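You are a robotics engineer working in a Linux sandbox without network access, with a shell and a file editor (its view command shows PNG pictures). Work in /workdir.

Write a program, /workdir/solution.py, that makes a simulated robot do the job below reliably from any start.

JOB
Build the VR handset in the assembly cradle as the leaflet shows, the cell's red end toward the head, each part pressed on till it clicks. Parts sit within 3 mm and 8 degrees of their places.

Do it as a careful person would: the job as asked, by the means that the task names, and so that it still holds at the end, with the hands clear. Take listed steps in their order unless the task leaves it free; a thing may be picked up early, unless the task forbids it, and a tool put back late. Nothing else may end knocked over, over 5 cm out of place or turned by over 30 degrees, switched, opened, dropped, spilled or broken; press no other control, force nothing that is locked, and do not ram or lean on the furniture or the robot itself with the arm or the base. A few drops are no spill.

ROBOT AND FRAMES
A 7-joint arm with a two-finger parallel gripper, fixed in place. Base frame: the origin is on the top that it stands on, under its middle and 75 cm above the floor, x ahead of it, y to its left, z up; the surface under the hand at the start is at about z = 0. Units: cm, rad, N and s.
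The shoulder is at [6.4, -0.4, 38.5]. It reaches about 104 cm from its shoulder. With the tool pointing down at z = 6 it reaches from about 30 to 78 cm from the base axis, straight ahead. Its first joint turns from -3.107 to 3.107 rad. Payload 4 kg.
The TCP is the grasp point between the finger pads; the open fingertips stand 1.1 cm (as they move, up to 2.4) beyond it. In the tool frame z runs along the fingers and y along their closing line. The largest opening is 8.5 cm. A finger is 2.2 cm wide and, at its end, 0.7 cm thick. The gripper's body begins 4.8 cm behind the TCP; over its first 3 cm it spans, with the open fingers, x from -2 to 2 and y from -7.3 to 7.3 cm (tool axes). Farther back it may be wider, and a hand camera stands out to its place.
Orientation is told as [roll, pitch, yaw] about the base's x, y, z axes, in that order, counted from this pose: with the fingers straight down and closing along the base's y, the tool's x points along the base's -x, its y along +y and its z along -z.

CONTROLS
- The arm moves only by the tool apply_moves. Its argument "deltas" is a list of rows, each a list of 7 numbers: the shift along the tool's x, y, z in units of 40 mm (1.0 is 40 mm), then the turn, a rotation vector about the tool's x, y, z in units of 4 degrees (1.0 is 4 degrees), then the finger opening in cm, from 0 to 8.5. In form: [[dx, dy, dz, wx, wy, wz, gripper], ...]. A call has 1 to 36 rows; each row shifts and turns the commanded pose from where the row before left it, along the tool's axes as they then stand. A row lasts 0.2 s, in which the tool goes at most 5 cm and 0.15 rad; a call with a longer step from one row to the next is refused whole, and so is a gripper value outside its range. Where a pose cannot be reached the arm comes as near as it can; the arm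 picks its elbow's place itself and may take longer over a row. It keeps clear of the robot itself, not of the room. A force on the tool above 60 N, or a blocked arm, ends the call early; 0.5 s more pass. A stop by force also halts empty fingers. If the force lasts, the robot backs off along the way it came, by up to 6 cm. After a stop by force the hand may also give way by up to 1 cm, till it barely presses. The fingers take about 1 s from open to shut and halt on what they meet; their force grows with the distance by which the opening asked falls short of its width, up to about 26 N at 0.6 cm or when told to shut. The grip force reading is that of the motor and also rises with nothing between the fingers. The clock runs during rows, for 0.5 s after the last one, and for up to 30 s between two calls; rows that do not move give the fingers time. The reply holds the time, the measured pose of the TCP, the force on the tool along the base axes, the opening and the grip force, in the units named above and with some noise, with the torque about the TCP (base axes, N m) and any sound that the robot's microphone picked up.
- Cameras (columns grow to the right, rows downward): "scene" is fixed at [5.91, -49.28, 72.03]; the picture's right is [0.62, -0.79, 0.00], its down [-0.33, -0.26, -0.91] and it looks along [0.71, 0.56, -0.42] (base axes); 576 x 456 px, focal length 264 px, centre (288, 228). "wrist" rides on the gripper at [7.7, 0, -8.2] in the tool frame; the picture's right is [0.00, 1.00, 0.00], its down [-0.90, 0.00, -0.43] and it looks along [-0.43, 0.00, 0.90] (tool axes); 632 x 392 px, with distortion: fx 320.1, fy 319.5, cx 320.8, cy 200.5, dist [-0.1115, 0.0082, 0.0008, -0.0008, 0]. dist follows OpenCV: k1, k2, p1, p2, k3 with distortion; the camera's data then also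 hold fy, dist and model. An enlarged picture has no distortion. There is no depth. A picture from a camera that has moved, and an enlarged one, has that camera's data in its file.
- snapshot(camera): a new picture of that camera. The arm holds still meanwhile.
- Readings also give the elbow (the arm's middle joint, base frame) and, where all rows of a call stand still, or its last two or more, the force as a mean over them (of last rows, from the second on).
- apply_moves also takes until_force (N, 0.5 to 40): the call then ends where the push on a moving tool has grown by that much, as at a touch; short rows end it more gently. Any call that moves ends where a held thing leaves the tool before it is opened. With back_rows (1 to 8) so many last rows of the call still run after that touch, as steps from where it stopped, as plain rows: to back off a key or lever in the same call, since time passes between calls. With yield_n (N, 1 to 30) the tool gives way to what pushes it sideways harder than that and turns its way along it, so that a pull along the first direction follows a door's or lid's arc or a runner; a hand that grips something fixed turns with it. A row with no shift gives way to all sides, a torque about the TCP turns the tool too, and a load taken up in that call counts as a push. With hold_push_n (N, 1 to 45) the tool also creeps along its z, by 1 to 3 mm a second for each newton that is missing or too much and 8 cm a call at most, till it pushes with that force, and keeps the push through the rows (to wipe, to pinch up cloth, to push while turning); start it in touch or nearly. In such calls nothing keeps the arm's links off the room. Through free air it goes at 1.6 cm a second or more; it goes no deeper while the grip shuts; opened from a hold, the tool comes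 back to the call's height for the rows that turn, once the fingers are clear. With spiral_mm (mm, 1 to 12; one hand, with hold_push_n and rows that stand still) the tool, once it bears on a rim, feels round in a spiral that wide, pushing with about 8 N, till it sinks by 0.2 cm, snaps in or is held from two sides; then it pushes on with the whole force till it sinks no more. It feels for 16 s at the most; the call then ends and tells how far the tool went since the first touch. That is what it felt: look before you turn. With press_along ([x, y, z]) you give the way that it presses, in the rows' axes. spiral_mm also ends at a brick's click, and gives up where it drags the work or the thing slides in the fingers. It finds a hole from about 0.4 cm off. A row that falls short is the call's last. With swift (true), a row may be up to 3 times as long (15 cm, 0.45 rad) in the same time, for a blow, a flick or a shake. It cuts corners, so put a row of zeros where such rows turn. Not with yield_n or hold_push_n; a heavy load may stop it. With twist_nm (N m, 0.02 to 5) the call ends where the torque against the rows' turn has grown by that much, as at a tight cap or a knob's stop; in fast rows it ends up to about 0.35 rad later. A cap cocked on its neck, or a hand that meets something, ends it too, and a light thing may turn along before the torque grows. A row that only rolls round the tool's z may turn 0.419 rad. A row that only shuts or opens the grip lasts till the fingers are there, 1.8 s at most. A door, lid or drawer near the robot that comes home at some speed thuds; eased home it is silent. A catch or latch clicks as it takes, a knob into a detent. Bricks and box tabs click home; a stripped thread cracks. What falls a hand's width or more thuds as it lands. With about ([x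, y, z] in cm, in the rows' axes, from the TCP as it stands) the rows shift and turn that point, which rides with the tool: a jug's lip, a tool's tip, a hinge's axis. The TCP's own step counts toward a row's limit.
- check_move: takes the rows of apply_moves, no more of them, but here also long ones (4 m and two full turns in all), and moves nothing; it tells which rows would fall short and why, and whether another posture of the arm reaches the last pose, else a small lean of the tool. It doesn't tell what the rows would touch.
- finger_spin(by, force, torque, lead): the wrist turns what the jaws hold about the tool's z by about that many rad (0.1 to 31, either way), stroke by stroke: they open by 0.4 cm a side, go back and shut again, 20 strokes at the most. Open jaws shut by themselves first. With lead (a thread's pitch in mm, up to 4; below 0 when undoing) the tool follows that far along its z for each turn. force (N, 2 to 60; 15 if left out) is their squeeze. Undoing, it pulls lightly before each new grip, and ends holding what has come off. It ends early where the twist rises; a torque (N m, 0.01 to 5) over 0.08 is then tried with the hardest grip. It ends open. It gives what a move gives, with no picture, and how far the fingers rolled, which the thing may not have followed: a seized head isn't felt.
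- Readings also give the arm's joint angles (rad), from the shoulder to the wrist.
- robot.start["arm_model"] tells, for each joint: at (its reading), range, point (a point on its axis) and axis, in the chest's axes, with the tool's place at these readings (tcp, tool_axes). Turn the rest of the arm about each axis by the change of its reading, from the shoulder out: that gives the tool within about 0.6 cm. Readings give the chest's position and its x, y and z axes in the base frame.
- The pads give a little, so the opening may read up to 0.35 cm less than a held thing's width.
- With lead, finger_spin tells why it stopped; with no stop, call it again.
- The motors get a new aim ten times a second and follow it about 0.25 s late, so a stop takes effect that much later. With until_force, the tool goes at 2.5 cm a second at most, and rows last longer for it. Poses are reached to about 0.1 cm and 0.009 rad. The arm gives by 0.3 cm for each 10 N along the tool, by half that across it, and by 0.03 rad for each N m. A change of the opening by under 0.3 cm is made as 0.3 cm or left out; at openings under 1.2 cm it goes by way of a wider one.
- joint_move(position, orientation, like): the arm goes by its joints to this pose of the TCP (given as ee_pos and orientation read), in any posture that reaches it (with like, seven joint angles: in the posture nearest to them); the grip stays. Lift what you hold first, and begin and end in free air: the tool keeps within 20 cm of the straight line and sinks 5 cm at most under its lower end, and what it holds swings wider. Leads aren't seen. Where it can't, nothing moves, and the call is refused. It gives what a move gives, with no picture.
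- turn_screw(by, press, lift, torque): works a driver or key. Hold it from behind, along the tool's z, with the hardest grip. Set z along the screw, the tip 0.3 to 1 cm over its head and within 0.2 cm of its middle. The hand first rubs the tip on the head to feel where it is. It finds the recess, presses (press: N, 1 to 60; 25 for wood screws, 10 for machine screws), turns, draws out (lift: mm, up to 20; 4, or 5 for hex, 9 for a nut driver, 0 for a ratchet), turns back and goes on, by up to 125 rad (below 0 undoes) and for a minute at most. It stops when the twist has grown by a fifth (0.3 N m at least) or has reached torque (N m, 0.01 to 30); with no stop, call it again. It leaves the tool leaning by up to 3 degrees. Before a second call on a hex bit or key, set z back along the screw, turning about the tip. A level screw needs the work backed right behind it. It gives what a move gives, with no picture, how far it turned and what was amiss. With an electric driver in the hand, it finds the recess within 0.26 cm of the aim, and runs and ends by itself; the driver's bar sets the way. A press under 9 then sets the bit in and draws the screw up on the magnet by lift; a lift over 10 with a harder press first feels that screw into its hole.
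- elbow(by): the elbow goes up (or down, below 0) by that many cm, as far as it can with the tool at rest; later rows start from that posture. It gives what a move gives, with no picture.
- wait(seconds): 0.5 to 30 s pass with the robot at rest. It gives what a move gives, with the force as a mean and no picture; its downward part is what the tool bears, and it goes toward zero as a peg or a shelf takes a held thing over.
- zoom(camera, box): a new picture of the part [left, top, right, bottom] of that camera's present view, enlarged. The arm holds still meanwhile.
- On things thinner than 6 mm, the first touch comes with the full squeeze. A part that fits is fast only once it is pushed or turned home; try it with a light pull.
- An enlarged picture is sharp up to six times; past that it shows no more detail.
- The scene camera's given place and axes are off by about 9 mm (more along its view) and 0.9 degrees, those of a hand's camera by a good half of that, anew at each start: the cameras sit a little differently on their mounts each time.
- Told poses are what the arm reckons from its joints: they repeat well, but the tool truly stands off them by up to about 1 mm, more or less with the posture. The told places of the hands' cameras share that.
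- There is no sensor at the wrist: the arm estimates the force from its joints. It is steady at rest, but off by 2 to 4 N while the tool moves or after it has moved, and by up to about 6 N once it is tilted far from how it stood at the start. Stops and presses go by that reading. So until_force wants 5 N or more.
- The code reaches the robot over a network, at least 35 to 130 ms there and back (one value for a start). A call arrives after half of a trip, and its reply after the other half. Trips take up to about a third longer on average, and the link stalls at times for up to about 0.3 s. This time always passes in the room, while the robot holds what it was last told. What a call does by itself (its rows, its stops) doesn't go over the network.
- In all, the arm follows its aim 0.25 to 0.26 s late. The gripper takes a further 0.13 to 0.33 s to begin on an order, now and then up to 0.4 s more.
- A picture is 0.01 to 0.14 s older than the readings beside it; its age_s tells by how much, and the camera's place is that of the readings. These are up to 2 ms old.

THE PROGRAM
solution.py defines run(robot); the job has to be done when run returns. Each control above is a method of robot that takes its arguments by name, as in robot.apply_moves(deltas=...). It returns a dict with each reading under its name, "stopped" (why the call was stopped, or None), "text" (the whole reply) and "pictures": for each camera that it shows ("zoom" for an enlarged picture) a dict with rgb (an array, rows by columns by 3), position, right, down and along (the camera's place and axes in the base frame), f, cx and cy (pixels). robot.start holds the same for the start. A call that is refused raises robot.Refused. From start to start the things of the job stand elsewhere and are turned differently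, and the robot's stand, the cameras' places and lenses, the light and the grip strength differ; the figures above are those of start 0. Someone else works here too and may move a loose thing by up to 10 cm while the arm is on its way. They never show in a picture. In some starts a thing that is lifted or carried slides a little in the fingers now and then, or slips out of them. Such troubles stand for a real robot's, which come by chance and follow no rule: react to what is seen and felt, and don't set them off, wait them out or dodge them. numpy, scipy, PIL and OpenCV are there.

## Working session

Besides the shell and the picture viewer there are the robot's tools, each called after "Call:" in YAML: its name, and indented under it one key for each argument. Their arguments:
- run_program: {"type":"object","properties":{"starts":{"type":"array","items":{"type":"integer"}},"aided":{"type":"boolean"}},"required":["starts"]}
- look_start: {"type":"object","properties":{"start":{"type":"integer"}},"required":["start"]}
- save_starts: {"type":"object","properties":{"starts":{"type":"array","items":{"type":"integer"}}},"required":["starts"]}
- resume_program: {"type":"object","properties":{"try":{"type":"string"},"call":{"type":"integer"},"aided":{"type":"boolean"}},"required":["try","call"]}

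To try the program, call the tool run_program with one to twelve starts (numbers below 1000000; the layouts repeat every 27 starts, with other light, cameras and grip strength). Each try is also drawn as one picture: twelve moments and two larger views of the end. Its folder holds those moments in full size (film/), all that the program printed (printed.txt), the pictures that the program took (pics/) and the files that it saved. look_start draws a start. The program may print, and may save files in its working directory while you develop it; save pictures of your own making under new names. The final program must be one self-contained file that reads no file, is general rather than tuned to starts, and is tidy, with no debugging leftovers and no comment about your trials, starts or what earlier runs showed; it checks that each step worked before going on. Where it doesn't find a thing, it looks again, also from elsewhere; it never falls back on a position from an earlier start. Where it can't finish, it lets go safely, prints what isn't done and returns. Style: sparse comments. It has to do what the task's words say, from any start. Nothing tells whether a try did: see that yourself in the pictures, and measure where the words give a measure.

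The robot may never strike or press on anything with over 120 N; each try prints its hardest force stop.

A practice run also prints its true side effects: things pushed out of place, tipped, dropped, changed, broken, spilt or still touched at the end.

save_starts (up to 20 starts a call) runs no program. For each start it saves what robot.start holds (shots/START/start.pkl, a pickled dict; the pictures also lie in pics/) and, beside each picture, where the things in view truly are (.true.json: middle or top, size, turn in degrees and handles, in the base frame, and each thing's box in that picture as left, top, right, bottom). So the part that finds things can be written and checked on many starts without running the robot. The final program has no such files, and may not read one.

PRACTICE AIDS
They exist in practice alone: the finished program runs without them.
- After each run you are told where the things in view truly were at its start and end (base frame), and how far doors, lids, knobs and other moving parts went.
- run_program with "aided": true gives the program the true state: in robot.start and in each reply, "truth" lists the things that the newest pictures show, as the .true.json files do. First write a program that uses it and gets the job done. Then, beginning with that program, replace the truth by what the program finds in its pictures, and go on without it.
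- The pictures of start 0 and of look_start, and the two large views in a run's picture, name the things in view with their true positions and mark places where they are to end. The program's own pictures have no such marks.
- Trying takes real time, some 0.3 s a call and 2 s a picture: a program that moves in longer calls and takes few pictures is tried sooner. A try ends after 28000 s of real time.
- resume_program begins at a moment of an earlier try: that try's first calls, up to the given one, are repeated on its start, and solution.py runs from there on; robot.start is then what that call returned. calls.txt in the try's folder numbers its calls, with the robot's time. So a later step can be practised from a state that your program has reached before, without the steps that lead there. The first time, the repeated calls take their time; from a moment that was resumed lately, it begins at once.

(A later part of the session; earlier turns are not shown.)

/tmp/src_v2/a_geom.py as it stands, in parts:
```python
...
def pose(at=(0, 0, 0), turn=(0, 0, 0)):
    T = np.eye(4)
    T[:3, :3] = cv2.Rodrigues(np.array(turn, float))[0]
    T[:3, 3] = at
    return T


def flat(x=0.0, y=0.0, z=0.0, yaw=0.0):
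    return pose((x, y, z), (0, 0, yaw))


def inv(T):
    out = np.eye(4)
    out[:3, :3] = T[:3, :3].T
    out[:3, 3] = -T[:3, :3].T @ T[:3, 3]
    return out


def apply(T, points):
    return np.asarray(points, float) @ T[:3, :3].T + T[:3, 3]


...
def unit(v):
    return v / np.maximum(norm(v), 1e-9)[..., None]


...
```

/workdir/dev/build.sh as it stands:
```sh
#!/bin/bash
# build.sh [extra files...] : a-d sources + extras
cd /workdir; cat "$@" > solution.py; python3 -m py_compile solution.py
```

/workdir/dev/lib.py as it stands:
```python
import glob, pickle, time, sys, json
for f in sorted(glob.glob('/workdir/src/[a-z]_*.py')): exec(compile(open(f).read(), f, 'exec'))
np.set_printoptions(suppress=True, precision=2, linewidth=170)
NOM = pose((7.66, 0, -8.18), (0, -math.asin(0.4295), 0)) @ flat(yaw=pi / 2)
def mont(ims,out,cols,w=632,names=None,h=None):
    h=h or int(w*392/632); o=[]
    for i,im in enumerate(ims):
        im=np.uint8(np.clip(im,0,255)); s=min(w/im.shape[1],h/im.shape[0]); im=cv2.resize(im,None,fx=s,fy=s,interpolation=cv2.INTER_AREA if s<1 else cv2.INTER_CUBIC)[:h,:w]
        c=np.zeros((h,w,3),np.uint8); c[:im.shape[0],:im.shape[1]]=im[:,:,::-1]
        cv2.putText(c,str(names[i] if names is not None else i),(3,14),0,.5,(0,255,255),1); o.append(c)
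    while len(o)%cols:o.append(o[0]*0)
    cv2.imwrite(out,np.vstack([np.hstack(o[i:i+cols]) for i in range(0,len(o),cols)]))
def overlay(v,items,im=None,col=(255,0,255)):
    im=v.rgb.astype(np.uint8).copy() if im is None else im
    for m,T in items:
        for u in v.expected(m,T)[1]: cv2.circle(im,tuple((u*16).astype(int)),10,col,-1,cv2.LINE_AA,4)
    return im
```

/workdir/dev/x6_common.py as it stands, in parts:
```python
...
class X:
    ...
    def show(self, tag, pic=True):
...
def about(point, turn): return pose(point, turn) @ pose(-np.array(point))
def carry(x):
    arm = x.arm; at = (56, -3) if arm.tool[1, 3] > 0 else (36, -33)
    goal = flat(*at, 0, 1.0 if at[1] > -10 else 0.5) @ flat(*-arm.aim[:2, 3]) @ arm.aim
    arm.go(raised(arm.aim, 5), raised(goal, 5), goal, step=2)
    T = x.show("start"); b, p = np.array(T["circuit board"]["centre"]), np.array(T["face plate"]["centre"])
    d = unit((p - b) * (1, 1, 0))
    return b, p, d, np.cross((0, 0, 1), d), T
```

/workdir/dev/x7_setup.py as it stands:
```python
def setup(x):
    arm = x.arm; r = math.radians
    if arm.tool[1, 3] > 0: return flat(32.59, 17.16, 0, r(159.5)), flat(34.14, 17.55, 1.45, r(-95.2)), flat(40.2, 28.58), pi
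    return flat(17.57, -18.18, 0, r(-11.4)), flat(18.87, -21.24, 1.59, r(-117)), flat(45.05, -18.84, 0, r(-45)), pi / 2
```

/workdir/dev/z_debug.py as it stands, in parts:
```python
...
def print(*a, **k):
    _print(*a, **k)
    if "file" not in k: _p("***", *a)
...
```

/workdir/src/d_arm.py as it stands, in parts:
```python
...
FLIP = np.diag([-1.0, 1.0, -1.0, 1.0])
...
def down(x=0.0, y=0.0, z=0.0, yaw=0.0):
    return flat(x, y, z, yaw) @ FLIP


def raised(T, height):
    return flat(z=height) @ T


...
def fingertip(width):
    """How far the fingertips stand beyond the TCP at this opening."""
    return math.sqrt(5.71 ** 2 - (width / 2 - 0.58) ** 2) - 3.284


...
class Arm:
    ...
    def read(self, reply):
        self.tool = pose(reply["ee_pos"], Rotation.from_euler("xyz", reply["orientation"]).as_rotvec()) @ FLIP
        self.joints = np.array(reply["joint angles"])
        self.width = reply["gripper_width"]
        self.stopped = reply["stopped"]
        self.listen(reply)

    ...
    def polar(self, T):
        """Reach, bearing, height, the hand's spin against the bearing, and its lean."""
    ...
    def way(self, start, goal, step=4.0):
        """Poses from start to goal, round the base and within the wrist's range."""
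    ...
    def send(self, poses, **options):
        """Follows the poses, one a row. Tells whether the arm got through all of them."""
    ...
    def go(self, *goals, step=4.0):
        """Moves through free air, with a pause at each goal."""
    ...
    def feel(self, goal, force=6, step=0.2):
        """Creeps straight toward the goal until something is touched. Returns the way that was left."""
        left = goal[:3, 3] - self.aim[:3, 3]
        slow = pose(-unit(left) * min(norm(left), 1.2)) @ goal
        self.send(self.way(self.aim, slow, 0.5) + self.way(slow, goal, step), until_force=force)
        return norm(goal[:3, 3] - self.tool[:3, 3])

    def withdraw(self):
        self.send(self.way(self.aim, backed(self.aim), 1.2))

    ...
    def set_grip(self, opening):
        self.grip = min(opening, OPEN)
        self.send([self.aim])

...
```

Call:
resume_program:
  try: "030_start68"
  call: 47
  aided: true

```text
start 68: the program ran to its end; ended at 144 s after 57 calls; force stops 0; side effects: none; picture: runs/049_start68/film.png
truly, at the start (base frame, cm): lower shell middle [48.9, -46.3, 1.0], turned 155.0 degrees; circuit board middle [18.8, -21.2, 2.1], turned -117.0 degrees; stick module middle [37.1, -20.7, 1.2], turned 135.0 degrees; face plate middle [17.6, -18.2, 0.9], turned -11.0 degrees; battery cell middle [36.0, -12.2, 1.0], turned 158.0 degrees; battery cover middle [57.9, -33.9, 0.8], turned 126.0 degrees; leaflet middle [64.9, -18.0, 14.2], turned -51.0 degrees; parts rest middle [23.3, -7.1, 0.8], turned -45.0 degrees
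truly, at the end (base frame, cm): lower shell middle [48.9, -46.3, 1.0], turned 155.0 degrees; circuit board middle [41.9, -21.3, 2.4], turned 16.0 degrees; stick module middle [37.1, -20.7, 1.2], turned 135.0 degrees; square key middle [30.4, -1.9, 1.0], turned -104.0 degrees; face plate middle [40.3, -24.3, 1.0], turned 115.0 degrees; thumb cap middle [32.5, -6.5, 0.8], turned 153.0 degrees; battery cell middle [36.0, -12.2, 1.0], turned 158.0 degrees; battery cover middle [57.9, -33.9, 0.8], turned 126.0 degrees; leaflet middle [64.9, -18.0, 14.2], turned -51.0 degrees; parts rest middle [23.3, -7.1, 0.8], turned -45.0 degrees; blue binder middle [74.2, -48.1, 9.2], turned -45.0 degrees; green binder middle [77.4, -51.2, 9.2], turned -45.0 degrees
set z8.33 F [1.8, 0.4, -1.3] M [0.13, 0.27, 0.04] w 4.0 circ [42.0, -22.8, 2.1] y30.0 t3 face [41.4, -26.1, 0.9] y134.0 t0
down z4.18 F [-1.0, 2.7, 13.2] M [0.12, 0.21, 0.07] w 0.0 circ [42.0, -22.8, 2.3] y31.0 t6 face [41.4, -26.1, 0.9] y134.0 t0
push 0 0.71 z4.19 F [-4.9, -3.3, 12.0] M [0.02, 0.07, 0.14] w 0.0 circ [42.2, -22.7, 2.3] y31.0 t6 face [41.6, -26.0, 0.9] y134.0 t0
push 1 0.21 z4.19 F [-5.6, -4.6, 12.2] M [-0.21, 0.11, 0.15] w 0.0 circ [42.2, -22.6, 2.1] y33.0 t3 face [41.7, -26.0, 0.9] y135.0 t0
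push 2 -0.56 z4.31 F [-3.9, -4.8, 15.0] M [0.1, 0.14, 0.08] w 0.0 circ [42.2, -22.6, 2.2] y33.0 t4 face [41.7, -25.9, 1.0] y135.0 t2
push 3 -1.20 z4.33 F [-6.6, -4.6, 14.5] M [-0.12, -0.02, 0.05] w 0.0 circ [42.2, -22.4, 2.2] y34.0 t1 face [41.7, -25.9, 1.1] y135.0 t5
push 4 -1.95 z4.34 F [-6.8, -4.4, 18.0] M [0.03, 0.25, 0.16] w 0.0 circ [42.2, -22.2, 2.0] y35.0 t5 face [41.6, -25.8, 1.3] y136.0 t11
push 5 -2.45 z4.21 F [-6.5, -8.5, 12.6] M [-0.15, 0.21, -0.03] w 0.0 circ [42.2, -22.2, 1.8] y35.0 t11 face [41.7, -25.8, 1.5] y137.0 t15
push 6 -2.81 z4.23 F [-10.3, -9.0, 14.0] M [-0.24, 0.32, -0.1] w 0.0 circ [42.3, -22.1, 1.9] y35.0 t14 face [41.7, -25.7, 1.6] y136.0 t17
push 7 -3.03 z4.28 F [-17.2, -14.6, 18.6] M [-0.34, 0.23, -0.09] w 0.0 circ [42.4, -22.0, 1.9] y35.0 t19 face [41.7, -25.6, 1.7] y134.0 t22
push 8 -3.25 z4.48 F [-19.7, -19.7, 19.3] M [-0.45, 0.49, -0.08] w 0.0 circ [42.6, -21.8, 2.1] y35.0 t24 face [41.8, -25.5, 2.1] y134.0 t27
end z10.76 F [1.4, 1.1, -2.2] M [-0.09, 0.2, 0.03] w 5.04 circ [41.9, -21.3, 2.4] y16.0 t6 face [40.3, -24.3, 1.0] y115.0 t2
```

```bash
cd /workdir && awk '$2>140 && $2<166' runs/030_start68/calls.txt | tr '\n' ';'; echo; awk '$2>198 && $2<220' runs/026_start68/calls.txt | tr '\n' ';'; awk '$1>199 && $1<221' runs/026_start68/trace.txt | cut -c1-150; rm -f view/a.png; python3 dev/dbg.py 3 500 026_68:28r,30r,34r,35r,36r,37r
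```

```text
75 141.3 s apply_moves;76 142.9 s apply_moves;77 146.2 s apply_moves;78 149.1 s apply_moves;79 152.1 s apply_moves;80 153.5 s apply_moves;81 154.4 s apply_moves;82 157.5 s apply_moves;83 158.6 s apply_moves;84 160.8 s apply_moves;85 162.2 s apply_moves;86 163.7 s apply_moves;
114 198.4 s apply_moves;115 200.1 s apply_moves;116 200.3 s zoom;117 201.9 s apply_moves;118 203.6 s apply_moves;119 205.2 s apply_moves;120 206.1 s apply_moves;121 207.9 s apply_moves;122 209.0 s apply_moves;123 211.6 s apply_moves;124 212.9 s apply_moves;125 214.5 s apply_moves;126 217.5 s apply_moves;127 217.6 s zoom;  200 in_hand #37 circuit board 0.73 slip [ 0.   -0.    0.03 -0.08 -2.8  -0.12]
  200 shell #37 0.87 [-0.01  0.02  0.   -0.    0.    0.07]
  204 insert feel left 1.90 z6.44 F[1.0, 0.5, 0.8] w2.68 g33.8 
  205 *** circuit board: the circuit board does not enter its seat
  206 set_grip z7.88 F[1.8, 1.5, -0.8] w2.68 g34.1    
  208 let_go at [39.7  -0.83  5.98  0.04  0.01 -0.14] j [-0.86  0.81 -0.02  2.17  0.05  0.02  0.01]
  212 lower feel left 0.21 z3.14 F[1.0, 1.2, 0.4] w2.68 g33.7 
  213 set_grip z3.13 F[0.9, 1.1, 0.0] w3.89 g0.0    
  218 look at [46.21 -0.67 29.12  0.67 -0.19  0.24] j [-0.64  0.65 -0.13  1.36  0.23  1.41  0.46]
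  218 sight circuit board ['0.59 [ 32.34 -28.84]', '0.59 [ 32.34 -28.84]', '0.59 [ 32.34 -28.84]']
```

View /workdir/view/a.png

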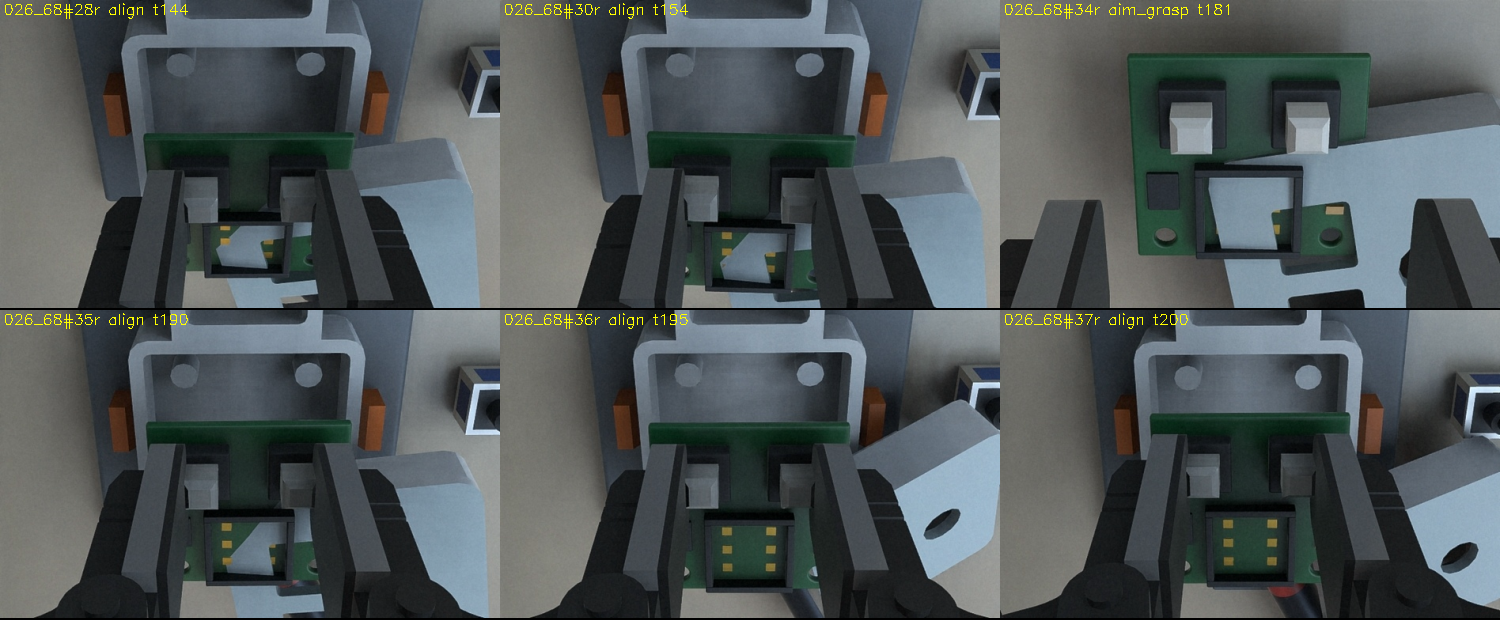

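```bash
cd /workdir && cat > dev/x14.py <<'E'
def run(robot):
    x = X(robot); arm = x.arm
    plate, board, cradle, yaw = setup(x)
    held = inv(arm.tool) @ plate
    P = cradle @ flat(1.5, -4.7 - 2.9, 0, pi / 2); way = cradle[:3, 1]
    tool = P @ inv(held)
    arm.go(raised(arm.aim, 4), raised(tool, 3.5), step=4); arm.feel(tool); x.show("set")
    for k in range(9):
        ok = arm.send(arm.way(arm.aim, pose(way * 0.5) @ arm.aim, 0.2)); x.show(f"pull {k}")
        if not ok: print(arm.stopped); break
    arm.withdraw(); x.show("end")
E
dev/build.sh src/[a-e]*.py dev/x6_common.py dev/x7_setup.py dev/x14.py
```

```text
(no output)
```

Call:
resume_program:
  try: "030_start68"
  call: 47
  aided: true

```text
start 68: the program ran to its end; ended at 113 s after 30 calls; force stops 0; side effects: none; picture: runs/050_start68/film.png
truly, at the start (base frame, cm): lower shell middle [48.9, -46.3, 1.0], turned 155.0 degrees; circuit board middle [18.8, -21.2, 2.1], turned -117.0 degrees; stick module middle [37.1, -20.7, 1.2], turned 135.0 degrees; face plate middle [17.6, -18.2, 0.9], turned -11.0 degrees; battery cell middle [36.0, -12.2, 1.0], turned 158.0 degrees; battery cover middle [57.9, -33.9, 0.8], turned 126.0 degrees; leaflet middle [64.9, -18.0, 14.2], turned -51.0 degrees; parts rest middle [23.3, -7.1, 0.8], turned -45.0 degrees
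truly, at the end (base frame, cm): lower shell middle [48.9, -46.3, 1.0], turned 155.0 degrees; circuit board middle [43.9, -25.8, 1.1], turned -36.0 degrees; stick module middle [37.1, -20.7, 1.2], turned 135.0 degrees; square key middle [30.4, -1.9, 1.0], turned -104.0 degrees; face plate middle [40.0, -26.8, 2.9], turned 85.0 degrees; battery cell middle [36.0, -12.2, 1.0], turned 158.0 degrees; battery cover middle [57.9, -33.9, 0.8], turned 126.0 degrees; leaflet middle [64.9, -18.0, 14.2], turned -51.0 degrees; parts rest middle [23.3, -7.1, 0.8], turned -45.0 degrees; blue binder middle [74.2, -48.1, 9.2], turned -45.0 degrees; green binder middle [77.4, -51.2, 9.2], turned -45.0 degrees
set z4.79 F [0.4, 0.4, 0.7] M [0.09, -0.12, 0.12] w 2.68 circ [43.9, -25.9, 2.2] y-61.0 t3 face [40.6, -25.2, 1.0] y43.0 t3
pull 0 z4.79 F [-2.3, -1.8, 0.2] M [-0.09, 0.06, 0.36] w 2.68 circ [44.0, -25.8, 2.2] y-60.0 t3 face [40.7, -25.1, 1.0] y43.0 t4
pull 1 z4.78 F [-3.1, -5.2, 0.4] M [0.02, 0.3, 0.46] w 2.72 circ [44.2, -25.6, 2.2] y-58.0 t2 face [40.8, -25.1, 1.1] y45.0 t5
pull 2 z4.85 F [-7.8, -7.9, 1.8] M [-0.19, 0.35, 0.41] w 2.72 circ [44.3, -25.6, 2.2] y-57.0 t2 face [40.8, -25.0, 1.1] y45.0 t6
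pull 3 z4.81 F [1.6, 1.5, 0.2] M [-0.05, 0.09, -0.04] w 0.0 circ [44.7, -25.9, 2.2] y-38.0 t30 face [40.1, -26.8, 2.9] y85.0 t92
pull 4 z4.82 F [0.9, 1.7, -1.7] M [-0.06, 0.1, -0.08] w 0.0 circ [43.9, -25.8, 1.1] y-36.0 t10 face [40.0, -26.8, 2.9] y85.0 t90
None
end z8.40 F [0.3, 0.2, -2.1] M [0.27, -0.08, -0.02] w 0.0 circ [43.9, -25.8, 1.1] y-36.0 t10 face [40.0, -26.8, 2.9] y85.0 t90
```

```bash
cd /workdir && sed -i 's/P = cradle @ flat(1.5, -4.7 - 2.9, 0, pi \/ 2)/P = cradle @ flat(-4.65, 0, 0.6, pi \/ 2)/' dev/x14.py && dev/build.sh src/[a-e]*.py dev/x6_common.py dev/x7_setup.py dev/x14.py
```

```text
(no output)
```

Call:
resume_program:
  try: "030_start68"
  call: 47
  aided: true

```text
start 68: the program ran to its end; ended at 111 s after 26 calls; force stops 0; side effects: none; picture: runs/051_start68/film.png
truly, at the start (base frame, cm): lower shell middle [48.9, -46.3, 1.0], turned 155.0 degrees; circuit board middle [18.8, -21.2, 2.1], turned -117.0 degrees; stick module middle [37.1, -20.7, 1.2], turned 135.0 degrees; face plate middle [17.6, -18.2, 0.9], turned -11.0 degrees; battery cell middle [36.0, -12.2, 1.0], turned 158.0 degrees; battery cover middle [57.9, -33.9, 0.8], turned 126.0 degrees; leaflet middle [64.9, -18.0, 14.2], turned -51.0 degrees; parts rest middle [23.3, -7.1, 0.8], turned -45.0 degrees
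truly, at the end (base frame, cm): lower shell middle [48.9, -46.3, 1.0], turned 155.0 degrees; circuit board middle [44.8, -15.0, 2.7], turned 4.0 degrees; stick module middle [37.1, -20.7, 1.2], turned 135.0 degrees; face plate middle [42.6, -17.7, 1.8], turned 105.0 degrees; battery cell middle [36.0, -12.2, 1.0], turned 158.0 degrees; battery cover middle [57.9, -33.9, 0.8], turned 126.0 degrees; leaflet middle [64.9, -18.0, 14.2], turned -51.0 degrees; parts rest middle [23.3, -7.1, 0.8], turned -45.0 degrees; blue binder middle [74.2, -48.1, 9.2], turned -45.0 degrees
set z5.45 F [-0.4, 0.6, 1.1] M [0.04, -0.19, 0.09] w 2.68 circ [45.0, -16.2, 2.9] y-61.0 t3 face [41.7, -15.5, 1.7] y43.0 t3
pull 0 z5.44 F [-4.0, -4.4, 1.2] M [-0.13, 0.07, 0.32] w 2.68 circ [45.1, -16.1, 2.8] y-60.0 t3 face [41.7, -15.4, 1.7] y44.0 t4
pull 1 z5.38 F [-5.7, -6.8, 1.4] M [-0.19, 0.28, 0.44] w 2.72 circ [45.2, -16.0, 2.8] y-58.0 t2 face [41.8, -15.5, 1.7] y45.0 t5
pull 2 z5.48 F [1.0, 0.5, 0.2] M [-0.03, -0.06, -0.08] w 0.0 circ [45.2, -15.0, 2.7] y3.0 t12 face [42.8, -17.6, 2.1] y105.0 t16
pull 3 z5.46 F [0.8, 0.6, 0.1] M [-0.01, -0.1, -0.08] w 0.0 circ [45.2, -15.0, 2.7] y3.0 t13 face [42.8, -17.6, 2.1] y105.0 t16
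None
end z9.08 F [0.6, 1.1, -1.1] M [0.08, -0.01, -0.03] w 0.0 circ [44.8, -15.0, 2.7] y4.0 t4 face [42.6, -17.7, 1.8] y105.0 t7
```

```bash
cd /workdir && cat > dev/x15.py <<'E'
def run(robot):
    x = X(robot); arm = x.arm
    plate, board, cradle, yaw = setup(x)
    arm.set_grip(4); arm.withdraw()
    g = min((plate @ down(0, 0.8, 0.6 + fingertip(5.8), h) for h in (pi / 2, -pi / 2)), key=arm.strain); print(arm.polar(g))
    arm.grip = 7.5; arm.go(raised(g, 4)); arm.feel(g); arm.set_grip(0)
    held = inv(arm.tool) @ plate
    P = cradle @ flat(-2.6, 7.9, 0.1) @ about((0, -2.45, 0), (0.42, 0, 0)); way = -cradle[:3, 0]
    tool = P @ inv(held); print(apply(inv(cradle) @ P, [(-0.76, -4.23, 1.65), (3.37, -5.38, 1.8), (0, -2.9, 0.4)]))
    arm.go(raised(arm.aim, 4), raised(tool, 3.5), step=4); arm.feel(tool); x.show("set")
    for k in range(10):
        ok = arm.send(arm.way(arm.aim, pose(way * 0.7) @ arm.aim, 0.2)); x.show(f"pull {k}")
        if not ok: print(arm.stopped); break
    arm.withdraw(); x.show("end")
E
dev/build.sh src/[a-e]*.py dev/x6_common.py dev/x7_setup.py dev/x15.py
```

```text
(no output)
```

Call:
resume_program:
  try: "030_start68"
  call: 47
  aided: true

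```text
start 68: the program crashed; ended at 94 s after 4 calls; force stops 0; side effects: none; picture: runs/052_start68/film.png
truly, at the start (base frame, cm): lower shell middle [48.9, -46.3, 1.0], turned 155.0 degrees; circuit board middle [18.8, -21.2, 2.1], turned -117.0 degrees; stick module middle [37.1, -20.7, 1.2], turned 135.0 degrees; face plate middle [17.6, -18.2, 0.9], turned -11.0 degrees; battery cell middle [36.0, -12.2, 1.0], turned 158.0 degrees; battery cover middle [57.9, -33.9, 0.8], turned 126.0 degrees; leaflet middle [64.9, -18.0, 14.2], turned -51.0 degrees; parts rest middle [23.3, -7.1, 0.8], turned -45.0 degrees
truly, at the end (base frame, cm): lower shell middle [48.9, -46.3, 1.0], turned 155.0 degrees; circuit board middle [18.8, -21.1, 2.1], turned -116.0 degrees; stick module middle [37.1, -20.7, 1.2], turned 135.0 degrees; square key middle [30.4, -1.9, 1.0], turned -104.0 degrees; face plate middle [17.5, -18.1, 0.9], turned -11.0 degrees; thumb cap middle [32.5, -6.5, 0.8], turned 153.0 degrees; battery cell middle [36.0, -12.2, 1.0], turned 158.0 degrees; battery cover middle [57.9, -33.9, 0.8], turned 126.0 degrees; parts rest middle [23.3, -7.1, 0.8], turned -45.0 degrees
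[20.99 -0.98  2.53 -0.79  0.    0.  ]
Traceback (most recent call last):
  File "solution.py", line 898, in run
    arm.grip = 7.5; arm.go(raised(g, 4)); arm.feel(g); arm.set_grip(0)
                    ~~~~~~^^^^^^^^^^^^^^
  File "solution.py", line 591, in go
    raise Setback("the arm fell short of a pose")
<run_path>.Setback: the arm fell short of a pose
```

```bash
cd /workdir && python3 - <<'E'
s=open('dev/x15.py').read()
s=s.replace("    arm.set_grip(4); arm.withdraw()\n","    carry(x); arm.set_grip(4); arm.withdraw(); t = x.show('parked')['face plate']; plate = flat(*t['centre'][:2], 0, math.radians(t['yaw']))\n",1)
open('dev/x15.py','w').write(s)
E
dev/build.sh src/[a-e]*.py dev/x6_common.py dev/x7_setup.py dev/x15.py
```

```text
(no output)
```

Call:
resume_program:
  try: "030_start68"
  call: 47
  aided: true

```text
start 68: the program crashed; ended at 91 s after 2 calls; force stops 0; side effects: none; picture: runs/053_start68/film.png
truly, at the start (base frame, cm): lower shell middle [48.9, -46.3, 1.0], turned 155.0 degrees; circuit board middle [18.8, -21.2, 2.1], turned -117.0 degrees; stick module middle [37.1, -20.7, 1.2], turned 135.0 degrees; face plate middle [17.6, -18.2, 0.9], turned -11.0 degrees; battery cell middle [36.0, -12.2, 1.0], turned 158.0 degrees; battery cover middle [57.9, -33.9, 0.8], turned 126.0 degrees; leaflet middle [64.9, -18.0, 14.2], turned -51.0 degrees; parts rest middle [23.3, -7.1, 0.8], turned -45.0 degrees
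truly, at the end (base frame, cm): lower shell middle [48.9, -46.3, 1.0], turned 155.0 degrees; circuit board middle [19.8, -23.6, 2.2], turned -116.0 degrees; stick module middle [37.1, -20.7, 1.2], turned 135.0 degrees; face plate middle [18.5, -20.6, 0.9], turned -11.0 degrees; battery cell middle [36.0, -12.2, 1.0], turned 158.0 degrees; battery cover middle [57.9, -33.9, 0.8], turned 126.0 degrees; parts rest middle [23.3, -7.1, 0.8], turned -45.0 degrees
Traceback (most recent call last):
  File "solution.py", line 896, in run
    carry(x); arm.set_grip(4); arm.withdraw(); t = x.show('parked')['face plate']; plate = flat(*t['centre'][:2], 0, math.radians(t['yaw']))
    ~~~~~^^^
  File "solution.py", line 885, in carry
    arm.go(raised(arm.aim, 5), raised(goal, 5), goal, step=2)
    ~~~~~~^^^^^^^^^^^^^^^^^^^^^^^^^^^^^^^^^^^^^^^^^^^^^^^^^^^
  File "solution.py", line 587, in go
    raise Setback(self.stopped)
<run_path>.Setback: stopped in row 5: the held thing left the tool; the commanded pose is now the measured one
```

Call:
resume_program:
  try: "030_start68"
  call: 47
  aided: true

```text
start 68: the program ran to its end; ended at 149 s after 62 calls; force stops 0; side effects: hc face is still touched; picture: runs/054_start68/film.png
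truly, at the start (base frame, cm): lower shell middle [48.9, -46.3, 1.0], turned 155.0 degrees; circuit board middle [18.8, -21.2, 2.1], turned -117.0 degrees; stick module middle [37.1, -20.7, 1.2], turned 135.0 degrees; face plate middle [17.6, -18.2, 0.9], turned -11.0 degrees; battery cell middle [36.0, -12.2, 1.0], turned 158.0 degrees; battery cover middle [57.9, -33.9, 0.8], turned 126.0 degrees; leaflet middle [64.9, -18.0, 14.2], turned -51.0 degrees; parts rest middle [23.3, -7.1, 0.8], turned -45.0 degrees
truly, at the end (base frame, cm): lower shell middle [48.9, -46.3, 1.0], turned 155.0 degrees; circuit board middle [40.5, -13.2, 3.0], turned 177.0 degrees; square key middle [29.0, 12.2, 1.0], turned 100.0 degrees; square key middle [30.4, -1.9, 1.0], turned -104.0 degrees; face plate middle [41.6, -8.7, 5.5], turned -45.0 degrees; thumb cap middle [32.5, -6.5, 0.8], turned 153.0 degrees; battery cell middle [36.0, -12.2, 1.0], turned 158.0 degrees; battery cover middle [57.9, -33.9, 0.8], turned 126.0 degrees; parts rest middle [23.3, -7.1, 0.8], turned -45.0 degrees; leaflet middle [64.9, -18.0, 14.2], turned -51.0 degrees; label printer plug middle [39.6, 33.2, 3.2], turned 135.0 degrees; pen pot middle [63.3, 28.6, 4.9], turned 135.0 degrees
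truly, parts that move: right black folder cover flap turns from 0 (shut) to 180 (open) degrees: -0 at the start, -0 to -0 on the way, -0 at the end
start z4.79 F [0.8, 1.4, -2.4] M [-0.13, -0.11, 0.05] w 2.68 circ [36.1, -31.8, 2.2] y-89.0 t3 face [33.6, -29.7, 1.1] y16.0 t3
parked z8.37 F [0.7, 1.3, -0.4] M [-0.07, -0.01, -0.1] w 4.0 circ [36.1, -31.8, 2.1] y-87.0 t3 face [33.6, -29.7, 0.9] y16.0 t0
[39.84 -0.81  2.53 -0.48  0.    0.  ]
[[-3.36  3.15  0.88]
 [ 0.77  2.04  0.55]
 [-2.6   4.88  0.28]]
set z3.75 F [0.7, 0.4, -0.1] M [0.0, -0.03, 0.02] w 5.8 circ [47.6, -15.4, 2.0] y-148.0 t20 face [48.4, -11.8, 1.9] y-45.0 t24
pull 0 z3.74 F [1.0, -0.9, -1.2] M [0.22, 0.01, -0.02] w 5.8 circ [47.1, -15.0, 2.0] y-148.0 t20 face [47.9, -11.4, 1.9] y-45.0 t24
pull 1 z3.81 F [3.4, -2.8, -2.4] M [-0.15, -0.15, 0.05] w 5.8 circ [46.8, -14.8, 2.1] y-147.0 t20 face [47.6, -11.3, 2.0] y-45.0 t24
pull 2 z3.85 F [7.6, -8.7, -1.8] M [-0.28, -0.34, 0.36] w 5.8 circ [46.7, -14.8, 2.2] y-145.0 t20 face [47.4, -11.2, 2.0] y-44.0 t24
pull 3 z4.00 F [15.0, -12.9, -0.6] M [-0.27, -0.33, 0.63] w 5.8 circ [46.7, -14.8, 2.4] y-143.0 t20 face [47.3, -11.1, 2.1] y-44.0 t24
pull 4 z4.14 F [20.5, -17.5, -0.1] M [-0.21, -0.5, 0.84] w 5.83 circ [46.6, -14.7, 2.6] y-141.0 t21 face [47.2, -11.0, 2.3] y-43.0 t24
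pull 5 z4.23 F [23.0, -18.2, 2.3] M [-0.12, -0.66, 1.02] w 6.12 circ [46.6, -14.5, 2.7] y-134.0 t21 face [46.8, -10.8, 2.4] y-36.0 t24
pull 6 z3.89 F [1.8, 3.1, 0.8] M [0.01, -0.12, -0.18] w 5.83 circ [42.9, -13.0, 2.4] y-166.0 t24 face [44.3, -8.8, 2.1] y-45.0 t17
pull 7 z3.92 F [3.3, 0.2, 3.1] M [0.17, -0.12, -0.02] w 5.83 circ [42.5, -12.7, 2.4] y-161.0 t24 face [43.9, -8.5, 2.1] y-45.0 t17
pull 8 z3.90 F [5.6, 0.0, 1.7] M [0.1, 0.11, 0.07] w 5.83 circ [42.1, -12.4, 2.3] y-153.0 t24 face [43.5, -8.0, 2.1] y-45.0 t17
pull 9 z3.90 F [4.3, -0.1, 1.8] M [0.13, -0.02, 0.07] w 5.8 circ [41.7, -12.1, 2.3] y-145.0 t26 face [43.0, -7.5, 2.1] y-45.0 t17
end z7.29 F [0.9, 1.1, -0.6] M [0.07, 0.05, 0.06] w 5.8 circ [40.5, -13.2, 3.0] y177.0 t85 face [41.6, -8.7, 5.5] y-45.0 t17
```

```bash
cd /workdir && sed -n 47,60p runs/054_start68/calls.txt | tr '\n' ';'; cat > dev/x16.py <<'E'
def run(robot):
    x = X(robot); arm = x.arm
    plate, board = flat(33.6, -29.7, 0, math.radians(16)), flat(36.08, -31.78, 1.6, math.radians(-87))
    w = 7.3
    frame = board @ flat(1.8 - w / 2, -0.2, 0.3, -pi / 2) @ pose(turn=(-0.02, 0, 0))
    g = min((frame @ down(0, 0, fingertip(w), h) for h in (0, pi)), key=arm.strain); print(arm.polar(g), w)
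    arm.grip = w; arm.go(raised(g, 3)); arm.feel(raised(g, -0.5)); x.show("down")
    for k in range(7):
        ok = arm.send(arm.way(arm.aim, raised(arm.aim, -0.4), 0.2)); x.show(f"push {k}")
        if not ok: print(arm.stopped); break
    arm.withdraw(); arm.withdraw(); x.show("end")
E
dev/build.sh src/[a-e]*.py dev/x6_common.py dev/x16.py
```

```text
47 89.3 s apply_moves;48 89.5 s snapshot;49 94.2 s apply_moves;50 95.3 s wait;51 95.5 s zoom;52 95.6 s zoom;53 96.9 s apply_moves;54 98.4 s apply_moves;55 99.5 s wait;56 99.6 s zoom;57 99.8 s zoom;58 101.3 s apply_moves;59 104.5 s apply_moves;60 106.5 s apply_moves;
```

Call:
resume_program:
  try: "054_start68"
  call: 56
  aided: true

```text
start 68: the program ran to its end; ended at 131 s after 39 calls; force stops 0; side effects: none; picture: runs/055_start68/film.png
truly, at the start (base frame, cm): lower shell middle [48.9, -46.3, 1.0], turned 155.0 degrees; circuit board middle [18.8, -21.2, 2.1], turned -117.0 degrees; stick module middle [37.1, -20.7, 1.2], turned 135.0 degrees; face plate middle [17.6, -18.2, 0.9], turned -11.0 degrees; battery cell middle [36.0, -12.2, 1.0], turned 158.0 degrees; battery cover middle [57.9, -33.9, 0.8], turned 126.0 degrees; leaflet middle [64.9, -18.0, 14.2], turned -51.0 degrees; parts rest middle [23.3, -7.1, 0.8], turned -45.0 degrees
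truly, at the end (base frame, cm): lower shell middle [48.9, -46.3, 1.0], turned 155.0 degrees; circuit board middle [36.0, -30.7, 2.2], turned -91.0 degrees; stick module middle [37.1, -20.7, 1.2], turned 135.0 degrees; face plate middle [33.6, -28.4, 0.9], turned 10.0 degrees; thumb cap middle [32.5, -6.5, 0.8], turned 153.0 degrees; battery cell middle [36.0, -12.2, 1.0], turned 158.0 degrees; battery cover middle [57.9, -33.9, 0.8], turned 126.0 degrees; parts rest middle [23.3, -7.1, 0.8], turned -45.0 degrees; leaflet middle [64.9, -18.0, 14.2], turned -51.0 degrees; blue binder middle [74.2, -48.1, 9.2], turned -45.0 degrees
[42.26 -0.79  3.43  0.84  0.01  0.01] 7.3
down z2.94 F [0.0, 0.8, 1.3] M [0.01, -0.13, 0.1] w 7.33 circ [36.2, -31.9, 2.1] y-87.0 t7 face [33.5, -29.7, 1.3] y17.0 t9
push 0 z2.74 F [-0.1, 1.1, 5.3] M [-0.07, -0.05, 0.11] w 7.43 circ [36.3, -32.0, 2.0] y-87.0 t10 face [33.6, -29.8, 1.4] y17.0 t12
push 1 z2.18 F [0.7, 0.1, -0.5] M [0.2, -0.08, 0.08] w 7.27 circ [36.1, -32.0, 1.8] y-90.0 t24 face [33.5, -29.6, 1.9] y15.0 t28
push 2 z1.83 F [1.0, -0.2, 1.3] M [0.09, -0.02, 0.1] w 7.33 circ [36.1, -32.1, 1.7] y-88.0 t31 face [33.4, -29.7, 2.1] y16.0 t35
push 3 z1.56 F [0.4, 0.4, 5.3] M [-0.13, 0.09, 0.07] w 7.33 circ [36.1, -32.0, 1.7] y-89.0 t28 face [33.4, -29.6, 2.0] y15.0 t33
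push 4 z1.48 F [0.4, 0.1, 11.8] M [-0.23, 0.12, 0.01] w 7.43 circ [36.1, -32.0, 1.7] y-88.0 t29 face [33.4, -29.6, 2.0] y15.0 t32
push 5 z1.44 F [-1.2, 1.6, 20.6] M [-0.07, 0.2, -0.16] w 7.56 circ [36.1, -32.0, 1.7] y-88.0 t29 face [33.4, -29.6, 2.0] y15.0 t32
push 6 z1.44 F [-3.8, 2.4, 29.9] M [-0.07, 0.13, -0.12] w 7.6 circ [36.1, -32.0, 1.7] y-88.0 t30 face [33.4, -29.6, 2.1] y15.0 t32
end z6.18 F [0.3, 0.2, -1.5] M [0.19, -0.06, -0.21] w 7.33 circ [36.0, -30.7, 2.2] y-91.0 t3 face [33.6, -28.4, 0.9] y10.0 t0
```

```bash
cd /workdir && python3 - <<'E'
s=open('dev/x16.py').read()
a=s.index("    w = 7.3"); b=s.index("    g = min")
s=s[:a]+'''    w = 6.2
    frame = board @ flat(1.9, 0.2, 0.3, 0.4) @ flat(-w / 2, 0, 0, -pi / 2) @ pose(turn=(0.0, 0, 0))
    print(apply(inv(plate) @ frame, [(0, w / 2, 0), (0, -w / 2, 0)]))
'''+s[b:]
open('dev/x16.py','w').write(s)
E
dev/build.sh src/[a-e]*.py dev/x6_common.py dev/x16.py
```

```text
(no output)
```

Call:
resume_program:
  try: "054_start68"
  call: 56
  aided: true

```text
start 68: the program ran to its end; ended at 132 s after 39 calls; force stops 0; side effects: none; picture: runs/056_start68/film.png
truly, at the start (base frame, cm): lower shell middle [48.9, -46.3, 1.0], turned 155.0 degrees; circuit board middle [18.8, -21.2, 2.1], turned -117.0 degrees; stick module middle [37.1, -20.7, 1.2], turned 135.0 degrees; face plate middle [17.6, -18.2, 0.9], turned -11.0 degrees; battery cell middle [36.0, -12.2, 1.0], turned 158.0 degrees; battery cover middle [57.9, -33.9, 0.8], turned 126.0 degrees; leaflet middle [64.9, -18.0, 14.2], turned -51.0 degrees; parts rest middle [23.3, -7.1, 0.8], turned -45.0 degrees
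truly, at the end (base frame, cm): lower shell middle [48.9, -46.3, 1.0], turned 155.0 degrees; circuit board middle [36.0, -31.1, 2.2], turned -82.0 degrees; stick module middle [37.1, -20.7, 1.2], turned 135.0 degrees; face plate middle [33.2, -29.2, 0.9], turned 19.0 degrees; battery cell middle [36.0, -12.2, 1.0], turned 158.0 degrees; battery cover middle [57.9, -33.9, 0.8], turned 126.0 degrees; parts rest middle [23.3, -7.1, 0.8], turned -45.0 degrees; leaflet middle [64.9, -18.0, 14.2], turned -51.0 degrees; blue binder middle [74.2, -48.1, 9.2], turned -45.0 degrees
[[ 1.58 -4.58  1.9 ]
 [ 0.51  1.53  1.9 ]]
[42.39 -0.82  3.74  1.27  0.    0.  ] 6.2
down z3.84 F [0.3, 1.2, 0.3] M [0.01, -0.11, 0.08] w 6.19 circ [36.2, -31.8, 2.1] y-87.0 t1 face [33.5, -29.7, 1.0] y17.0 t3
push 0 z3.80 F [-0.8, 2.2, 7.6] M [0.0, -0.1, 0.08] w 6.28 circ [36.2, -31.8, 2.1] y-87.0 t1 face [33.5, -29.7, 1.0] y16.0 t3
push 1 z3.75 F [-1.3, 2.7, 14.5] M [0.0, -0.14, 0.1] w 6.41 circ [36.2, -31.8, 2.1] y-87.0 t1 face [33.5, -29.7, 1.0] y16.0 t3
push 2 z3.65 F [-1.6, 1.4, 23.0] M [0.14, -0.03, 0.08] w 6.55 circ [36.2, -31.8, 2.1] y-87.0 t2 face [33.6, -29.7, 0.9] y16.0 t1
push 3 z3.58 F [-1.8, 1.5, 30.1] M [0.24, 0.02, 0.08] w 6.71 circ [36.2, -31.8, 2.1] y-87.0 t2 face [33.6, -29.8, 0.9] y16.0 t1
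push 4 z3.54 F [-0.9, 1.5, 33.5] M [0.05, 0.24, -0.03] w 6.88 circ [36.3, -31.8, 2.2] y-85.0 t6 face [33.6, -29.8, 0.9] y18.0 t1
push 5 z3.44 F [-0.9, -0.6, 38.9] M [0.54, 0.22, 0.05] w 7.04 circ [36.3, -31.7, 2.3] y-84.0 t6 face [33.6, -29.8, 0.9] y18.0 t0
push 6 z3.39 F [-1.8, 0.4, 45.7] M [0.69, 0.37, 0.08] w 7.16 circ [36.3, -31.7, 2.3] y-84.0 t6 face [33.6, -29.8, 0.9] y18.0 t0
end z8.22 F [0.7, 0.2, 0.3] M [0.07, -0.02, -0.09] w 6.25 circ [36.0, -31.1, 2.2] y-82.0 t3 face [33.2, -29.2, 0.9] y19.0 t0
```

```bash
cd /workdir && awk '$2>186 && $2<196' runs/026_start68/calls.txt | tr '\n' ';'; awk '$2>141 && $2<149' runs/026_start68/calls.txt | tr '\n' ';'; cat > dev/x17.py <<'E'
def run(robot):
    x = X(robot); arm = x.arm
    x.show("start"); arm.go(raised(arm.aim, 7.2 - arm.aim[2, 3]), step=0.5); x.show("near")
    for k in range(8):
        ok = arm.send(arm.way(arm.aim, raised(arm.aim, -0.25), 0.2)); x.show(f"push {k}")
        if not ok: print(arm.stopped); break
    arm.withdraw(); x.show("up"); arm.withdraw(); x.show("end")
E
dev/build.sh src/[a-e]*.py dev/x6_common.py dev/x17.py
```

```text
105 186.7 s apply_moves;106 188.3 s apply_moves;107 190.2 s apply_moves;108 190.3 s zoom;109 192.0 s apply_moves;110 193.5 s apply_moves;111 195.2 s apply_moves;112 195.4 s zoom;75 144.2 s apply_moves;76 144.4 s zoom;77 146.0 s apply_moves;78 147.4 s apply_moves;
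```

Call:
resume_program:
  try: "026_start68"
  call: 109
  aided: true

```text
start 68: the program ran to its end; ended at 223 s after 48 calls; force stops 0; side effects: hc board is still touched; picture: runs/057_start68/film.png
truly, at the start (base frame, cm): lower shell middle [48.9, -46.3, 1.0], turned 155.0 degrees; circuit board middle [18.8, -21.2, 2.1], turned -117.0 degrees; stick module middle [37.1, -20.7, 1.2], turned 135.0 degrees; face plate middle [17.6, -18.2, 0.9], turned -11.0 degrees; battery cell middle [36.0, -12.2, 1.0], turned 158.0 degrees; battery cover middle [57.9, -33.9, 0.8], turned 126.0 degrees; leaflet middle [64.9, -18.0, 14.2], turned -51.0 degrees; parts rest middle [23.3, -7.1, 0.8], turned -45.0 degrees
truly, at the end (base frame, cm): lower shell middle [44.9, -18.8, 1.6], turned -45.0 degrees; circuit board middle [41.7, -15.5, 10.3], turned -46.0 degrees; stick module middle [37.1, -20.7, 1.2], turned 135.0 degrees; square key middle [30.4, -1.9, 1.0], turned -104.0 degrees; face plate middle [35.7, -16.4, 2.0], turned 47.0 degrees; thumb cap middle [32.5, -6.5, 0.8], turned 153.0 degrees; battery cell middle [36.0, -12.2, 1.0], turned 158.0 degrees; battery cover middle [57.9, -33.9, 0.8], turned 126.0 degrees; leaflet middle [64.9, -18.0, 14.2], turned -51.0 degrees; parts rest middle [23.3, -7.1, 0.8], turned -45.0 degrees
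start z7.42 F [0.2, 0.4, -0.4] M [0.19, -0.14, -0.1] w 2.68 circ [41.8, -15.6, 5.1] y-45.0 t0 face [38.1, -15.7, 4.0] y54.0 t6
near z7.19 F [0.9, 1.0, 0.0] M [0.1, -0.01, -0.11] w 2.68 circ [41.8, -15.6, 4.9] y-45.0 t0 face [37.3, -16.4, 3.1] y62.0 t4
push 0 z7.05 F [0.5, 1.8, 2.5] M [-0.09, 0.02, -0.1] w 2.68 circ [41.8, -15.6, 4.7] y-45.0 t0 face [37.3, -16.4, 3.2] y62.0 t1
push 1 z6.97 F [1.9, 1.9, 5.3] M [-0.07, 0.1, -0.14] w 2.68 circ [41.9, -15.6, 4.7] y-45.0 t2 face [37.4, -16.4, 3.4] y62.0 t5
push 2 z6.87 F [2.3, 1.8, 7.4] M [0.0, 0.11, -0.13] w 2.68 circ [42.0, -15.6, 4.6] y-45.0 t4 face [37.4, -16.4, 3.5] y62.0 t8
push 3 z6.76 F [2.8, 1.9, 10.4] M [-0.02, 0.04, -0.11] w 2.68 circ [42.1, -15.6, 4.5] y-45.0 t7 face [37.5, -16.4, 3.6] y62.0 t12
push 4 z6.57 F [3.6, 2.2, 11.1] M [0.03, -0.03, -0.09] w 2.68 circ [42.3, -15.6, 4.4] y-45.0 t10 face [37.6, -16.4, 3.9] y64.0 t20
push 5 z6.47 F [4.5, 2.6, 13.0] M [0.03, -0.03, -0.14] w 2.68 circ [42.4, -15.6, 4.3] y-45.0 t13 face [37.7, -16.4, 4.0] y65.0 t24
push 6 z6.17 F [8.1, 4.3, 10.6] M [-0.16, -0.01, -0.1] w 2.68 circ [42.6, -15.6, 4.0] y-46.0 t20 face [37.9, -16.4, 4.3] y70.0 t35
push 7 z6.10 F [8.2, 4.3, 12.5] M [-0.06, 0.0, -0.13] w 2.68 circ [42.7, -15.6, 4.0] y-46.0 t21 face [38.0, -16.4, 4.4] y71.0 t38
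up z8.83 F [0.8, 1.2, -2.7] M [-0.13, 0.13, -0.08] w 2.68 circ [41.8, -15.6, 6.7] y-46.0 t21 face [35.7, -16.4, 2.0] y47.0 t30
end z12.43 F [0.4, 1.4, -1.0] M [-0.1, -0.02, -0.01] w 2.68 circ [41.7, -15.5, 10.3] y-46.0 t21 face [35.7, -16.4, 2.0] y47.0 t30
```

View /workdir/runs/057_start68/m.png

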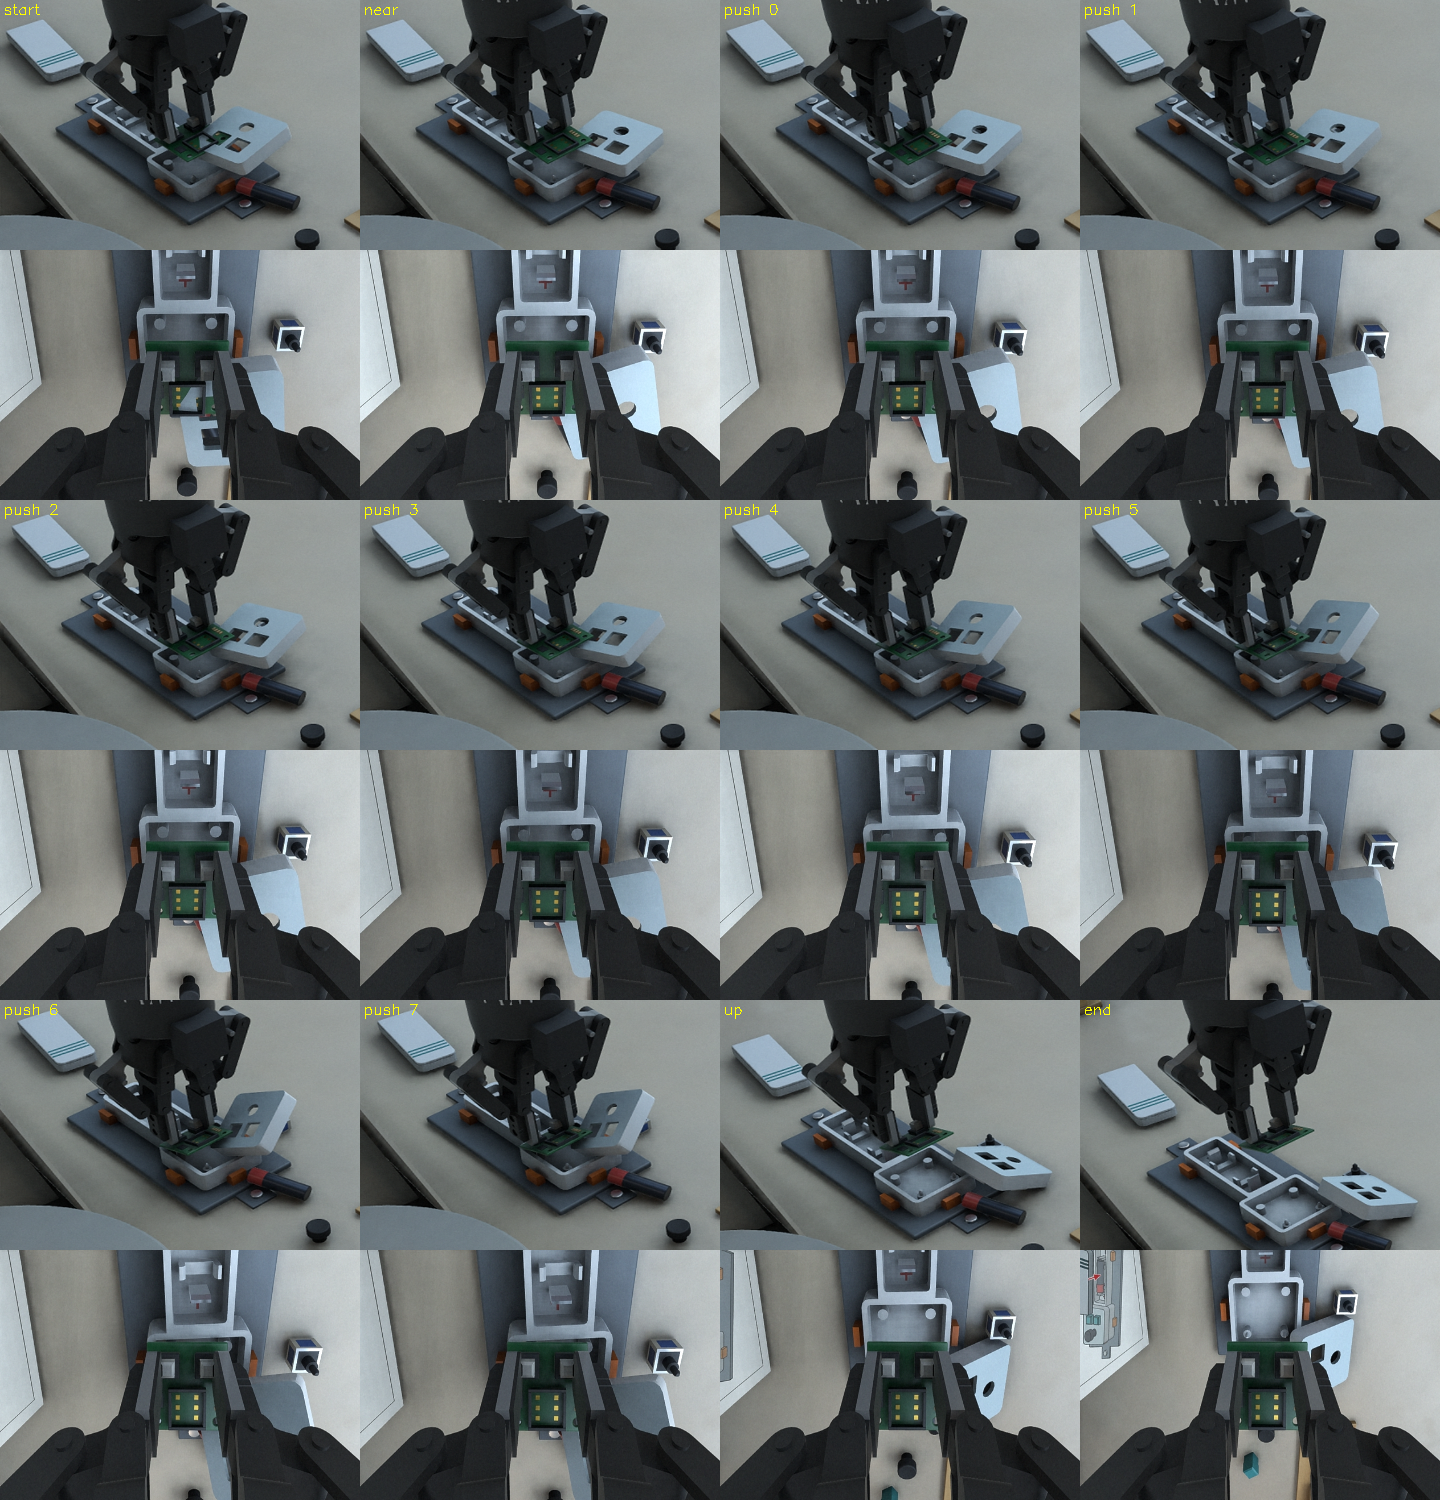

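```bash
cd /workdir
cat > dev/x18.py <<'E'
def run(robot):
    x = X(robot); arm = x.arm
    goal = flat(36, -33, 0, 0.5) @ flat(*-arm.aim[:2, 3]) @ arm.aim
    arm.go(raised(arm.aim, 5), raised(goal, 5)); x.show("start")
    home = arm.aim; board = home @ FLIP @ pose((0.9, 0, -3.23), (-0.16, 0, -3.14))
    for a in (180, 225, 270, 315, 135):
        d = board[:3, :3] @ (math.cos(math.radians(a)), math.sin(math.radians(a)), 0)
        T = about(board[:3, 3], 0.7 * unit(np.cross((0, 0, 1), d))) @ home
        arm.send(arm.way(arm.aim, T))
        arm.send([T @ flat(yaw=s * 0.07) for s in (1, -1) * 4] + [T]); robot.wait(seconds=3); x.show(f"tilt {a}")
        arm.send(arm.way(arm.aim, home)); x.show("level")
E
dev/build.sh src/[a-e]*.py dev/x6_common.py dev/x18.py
```

```text
(no output)
```

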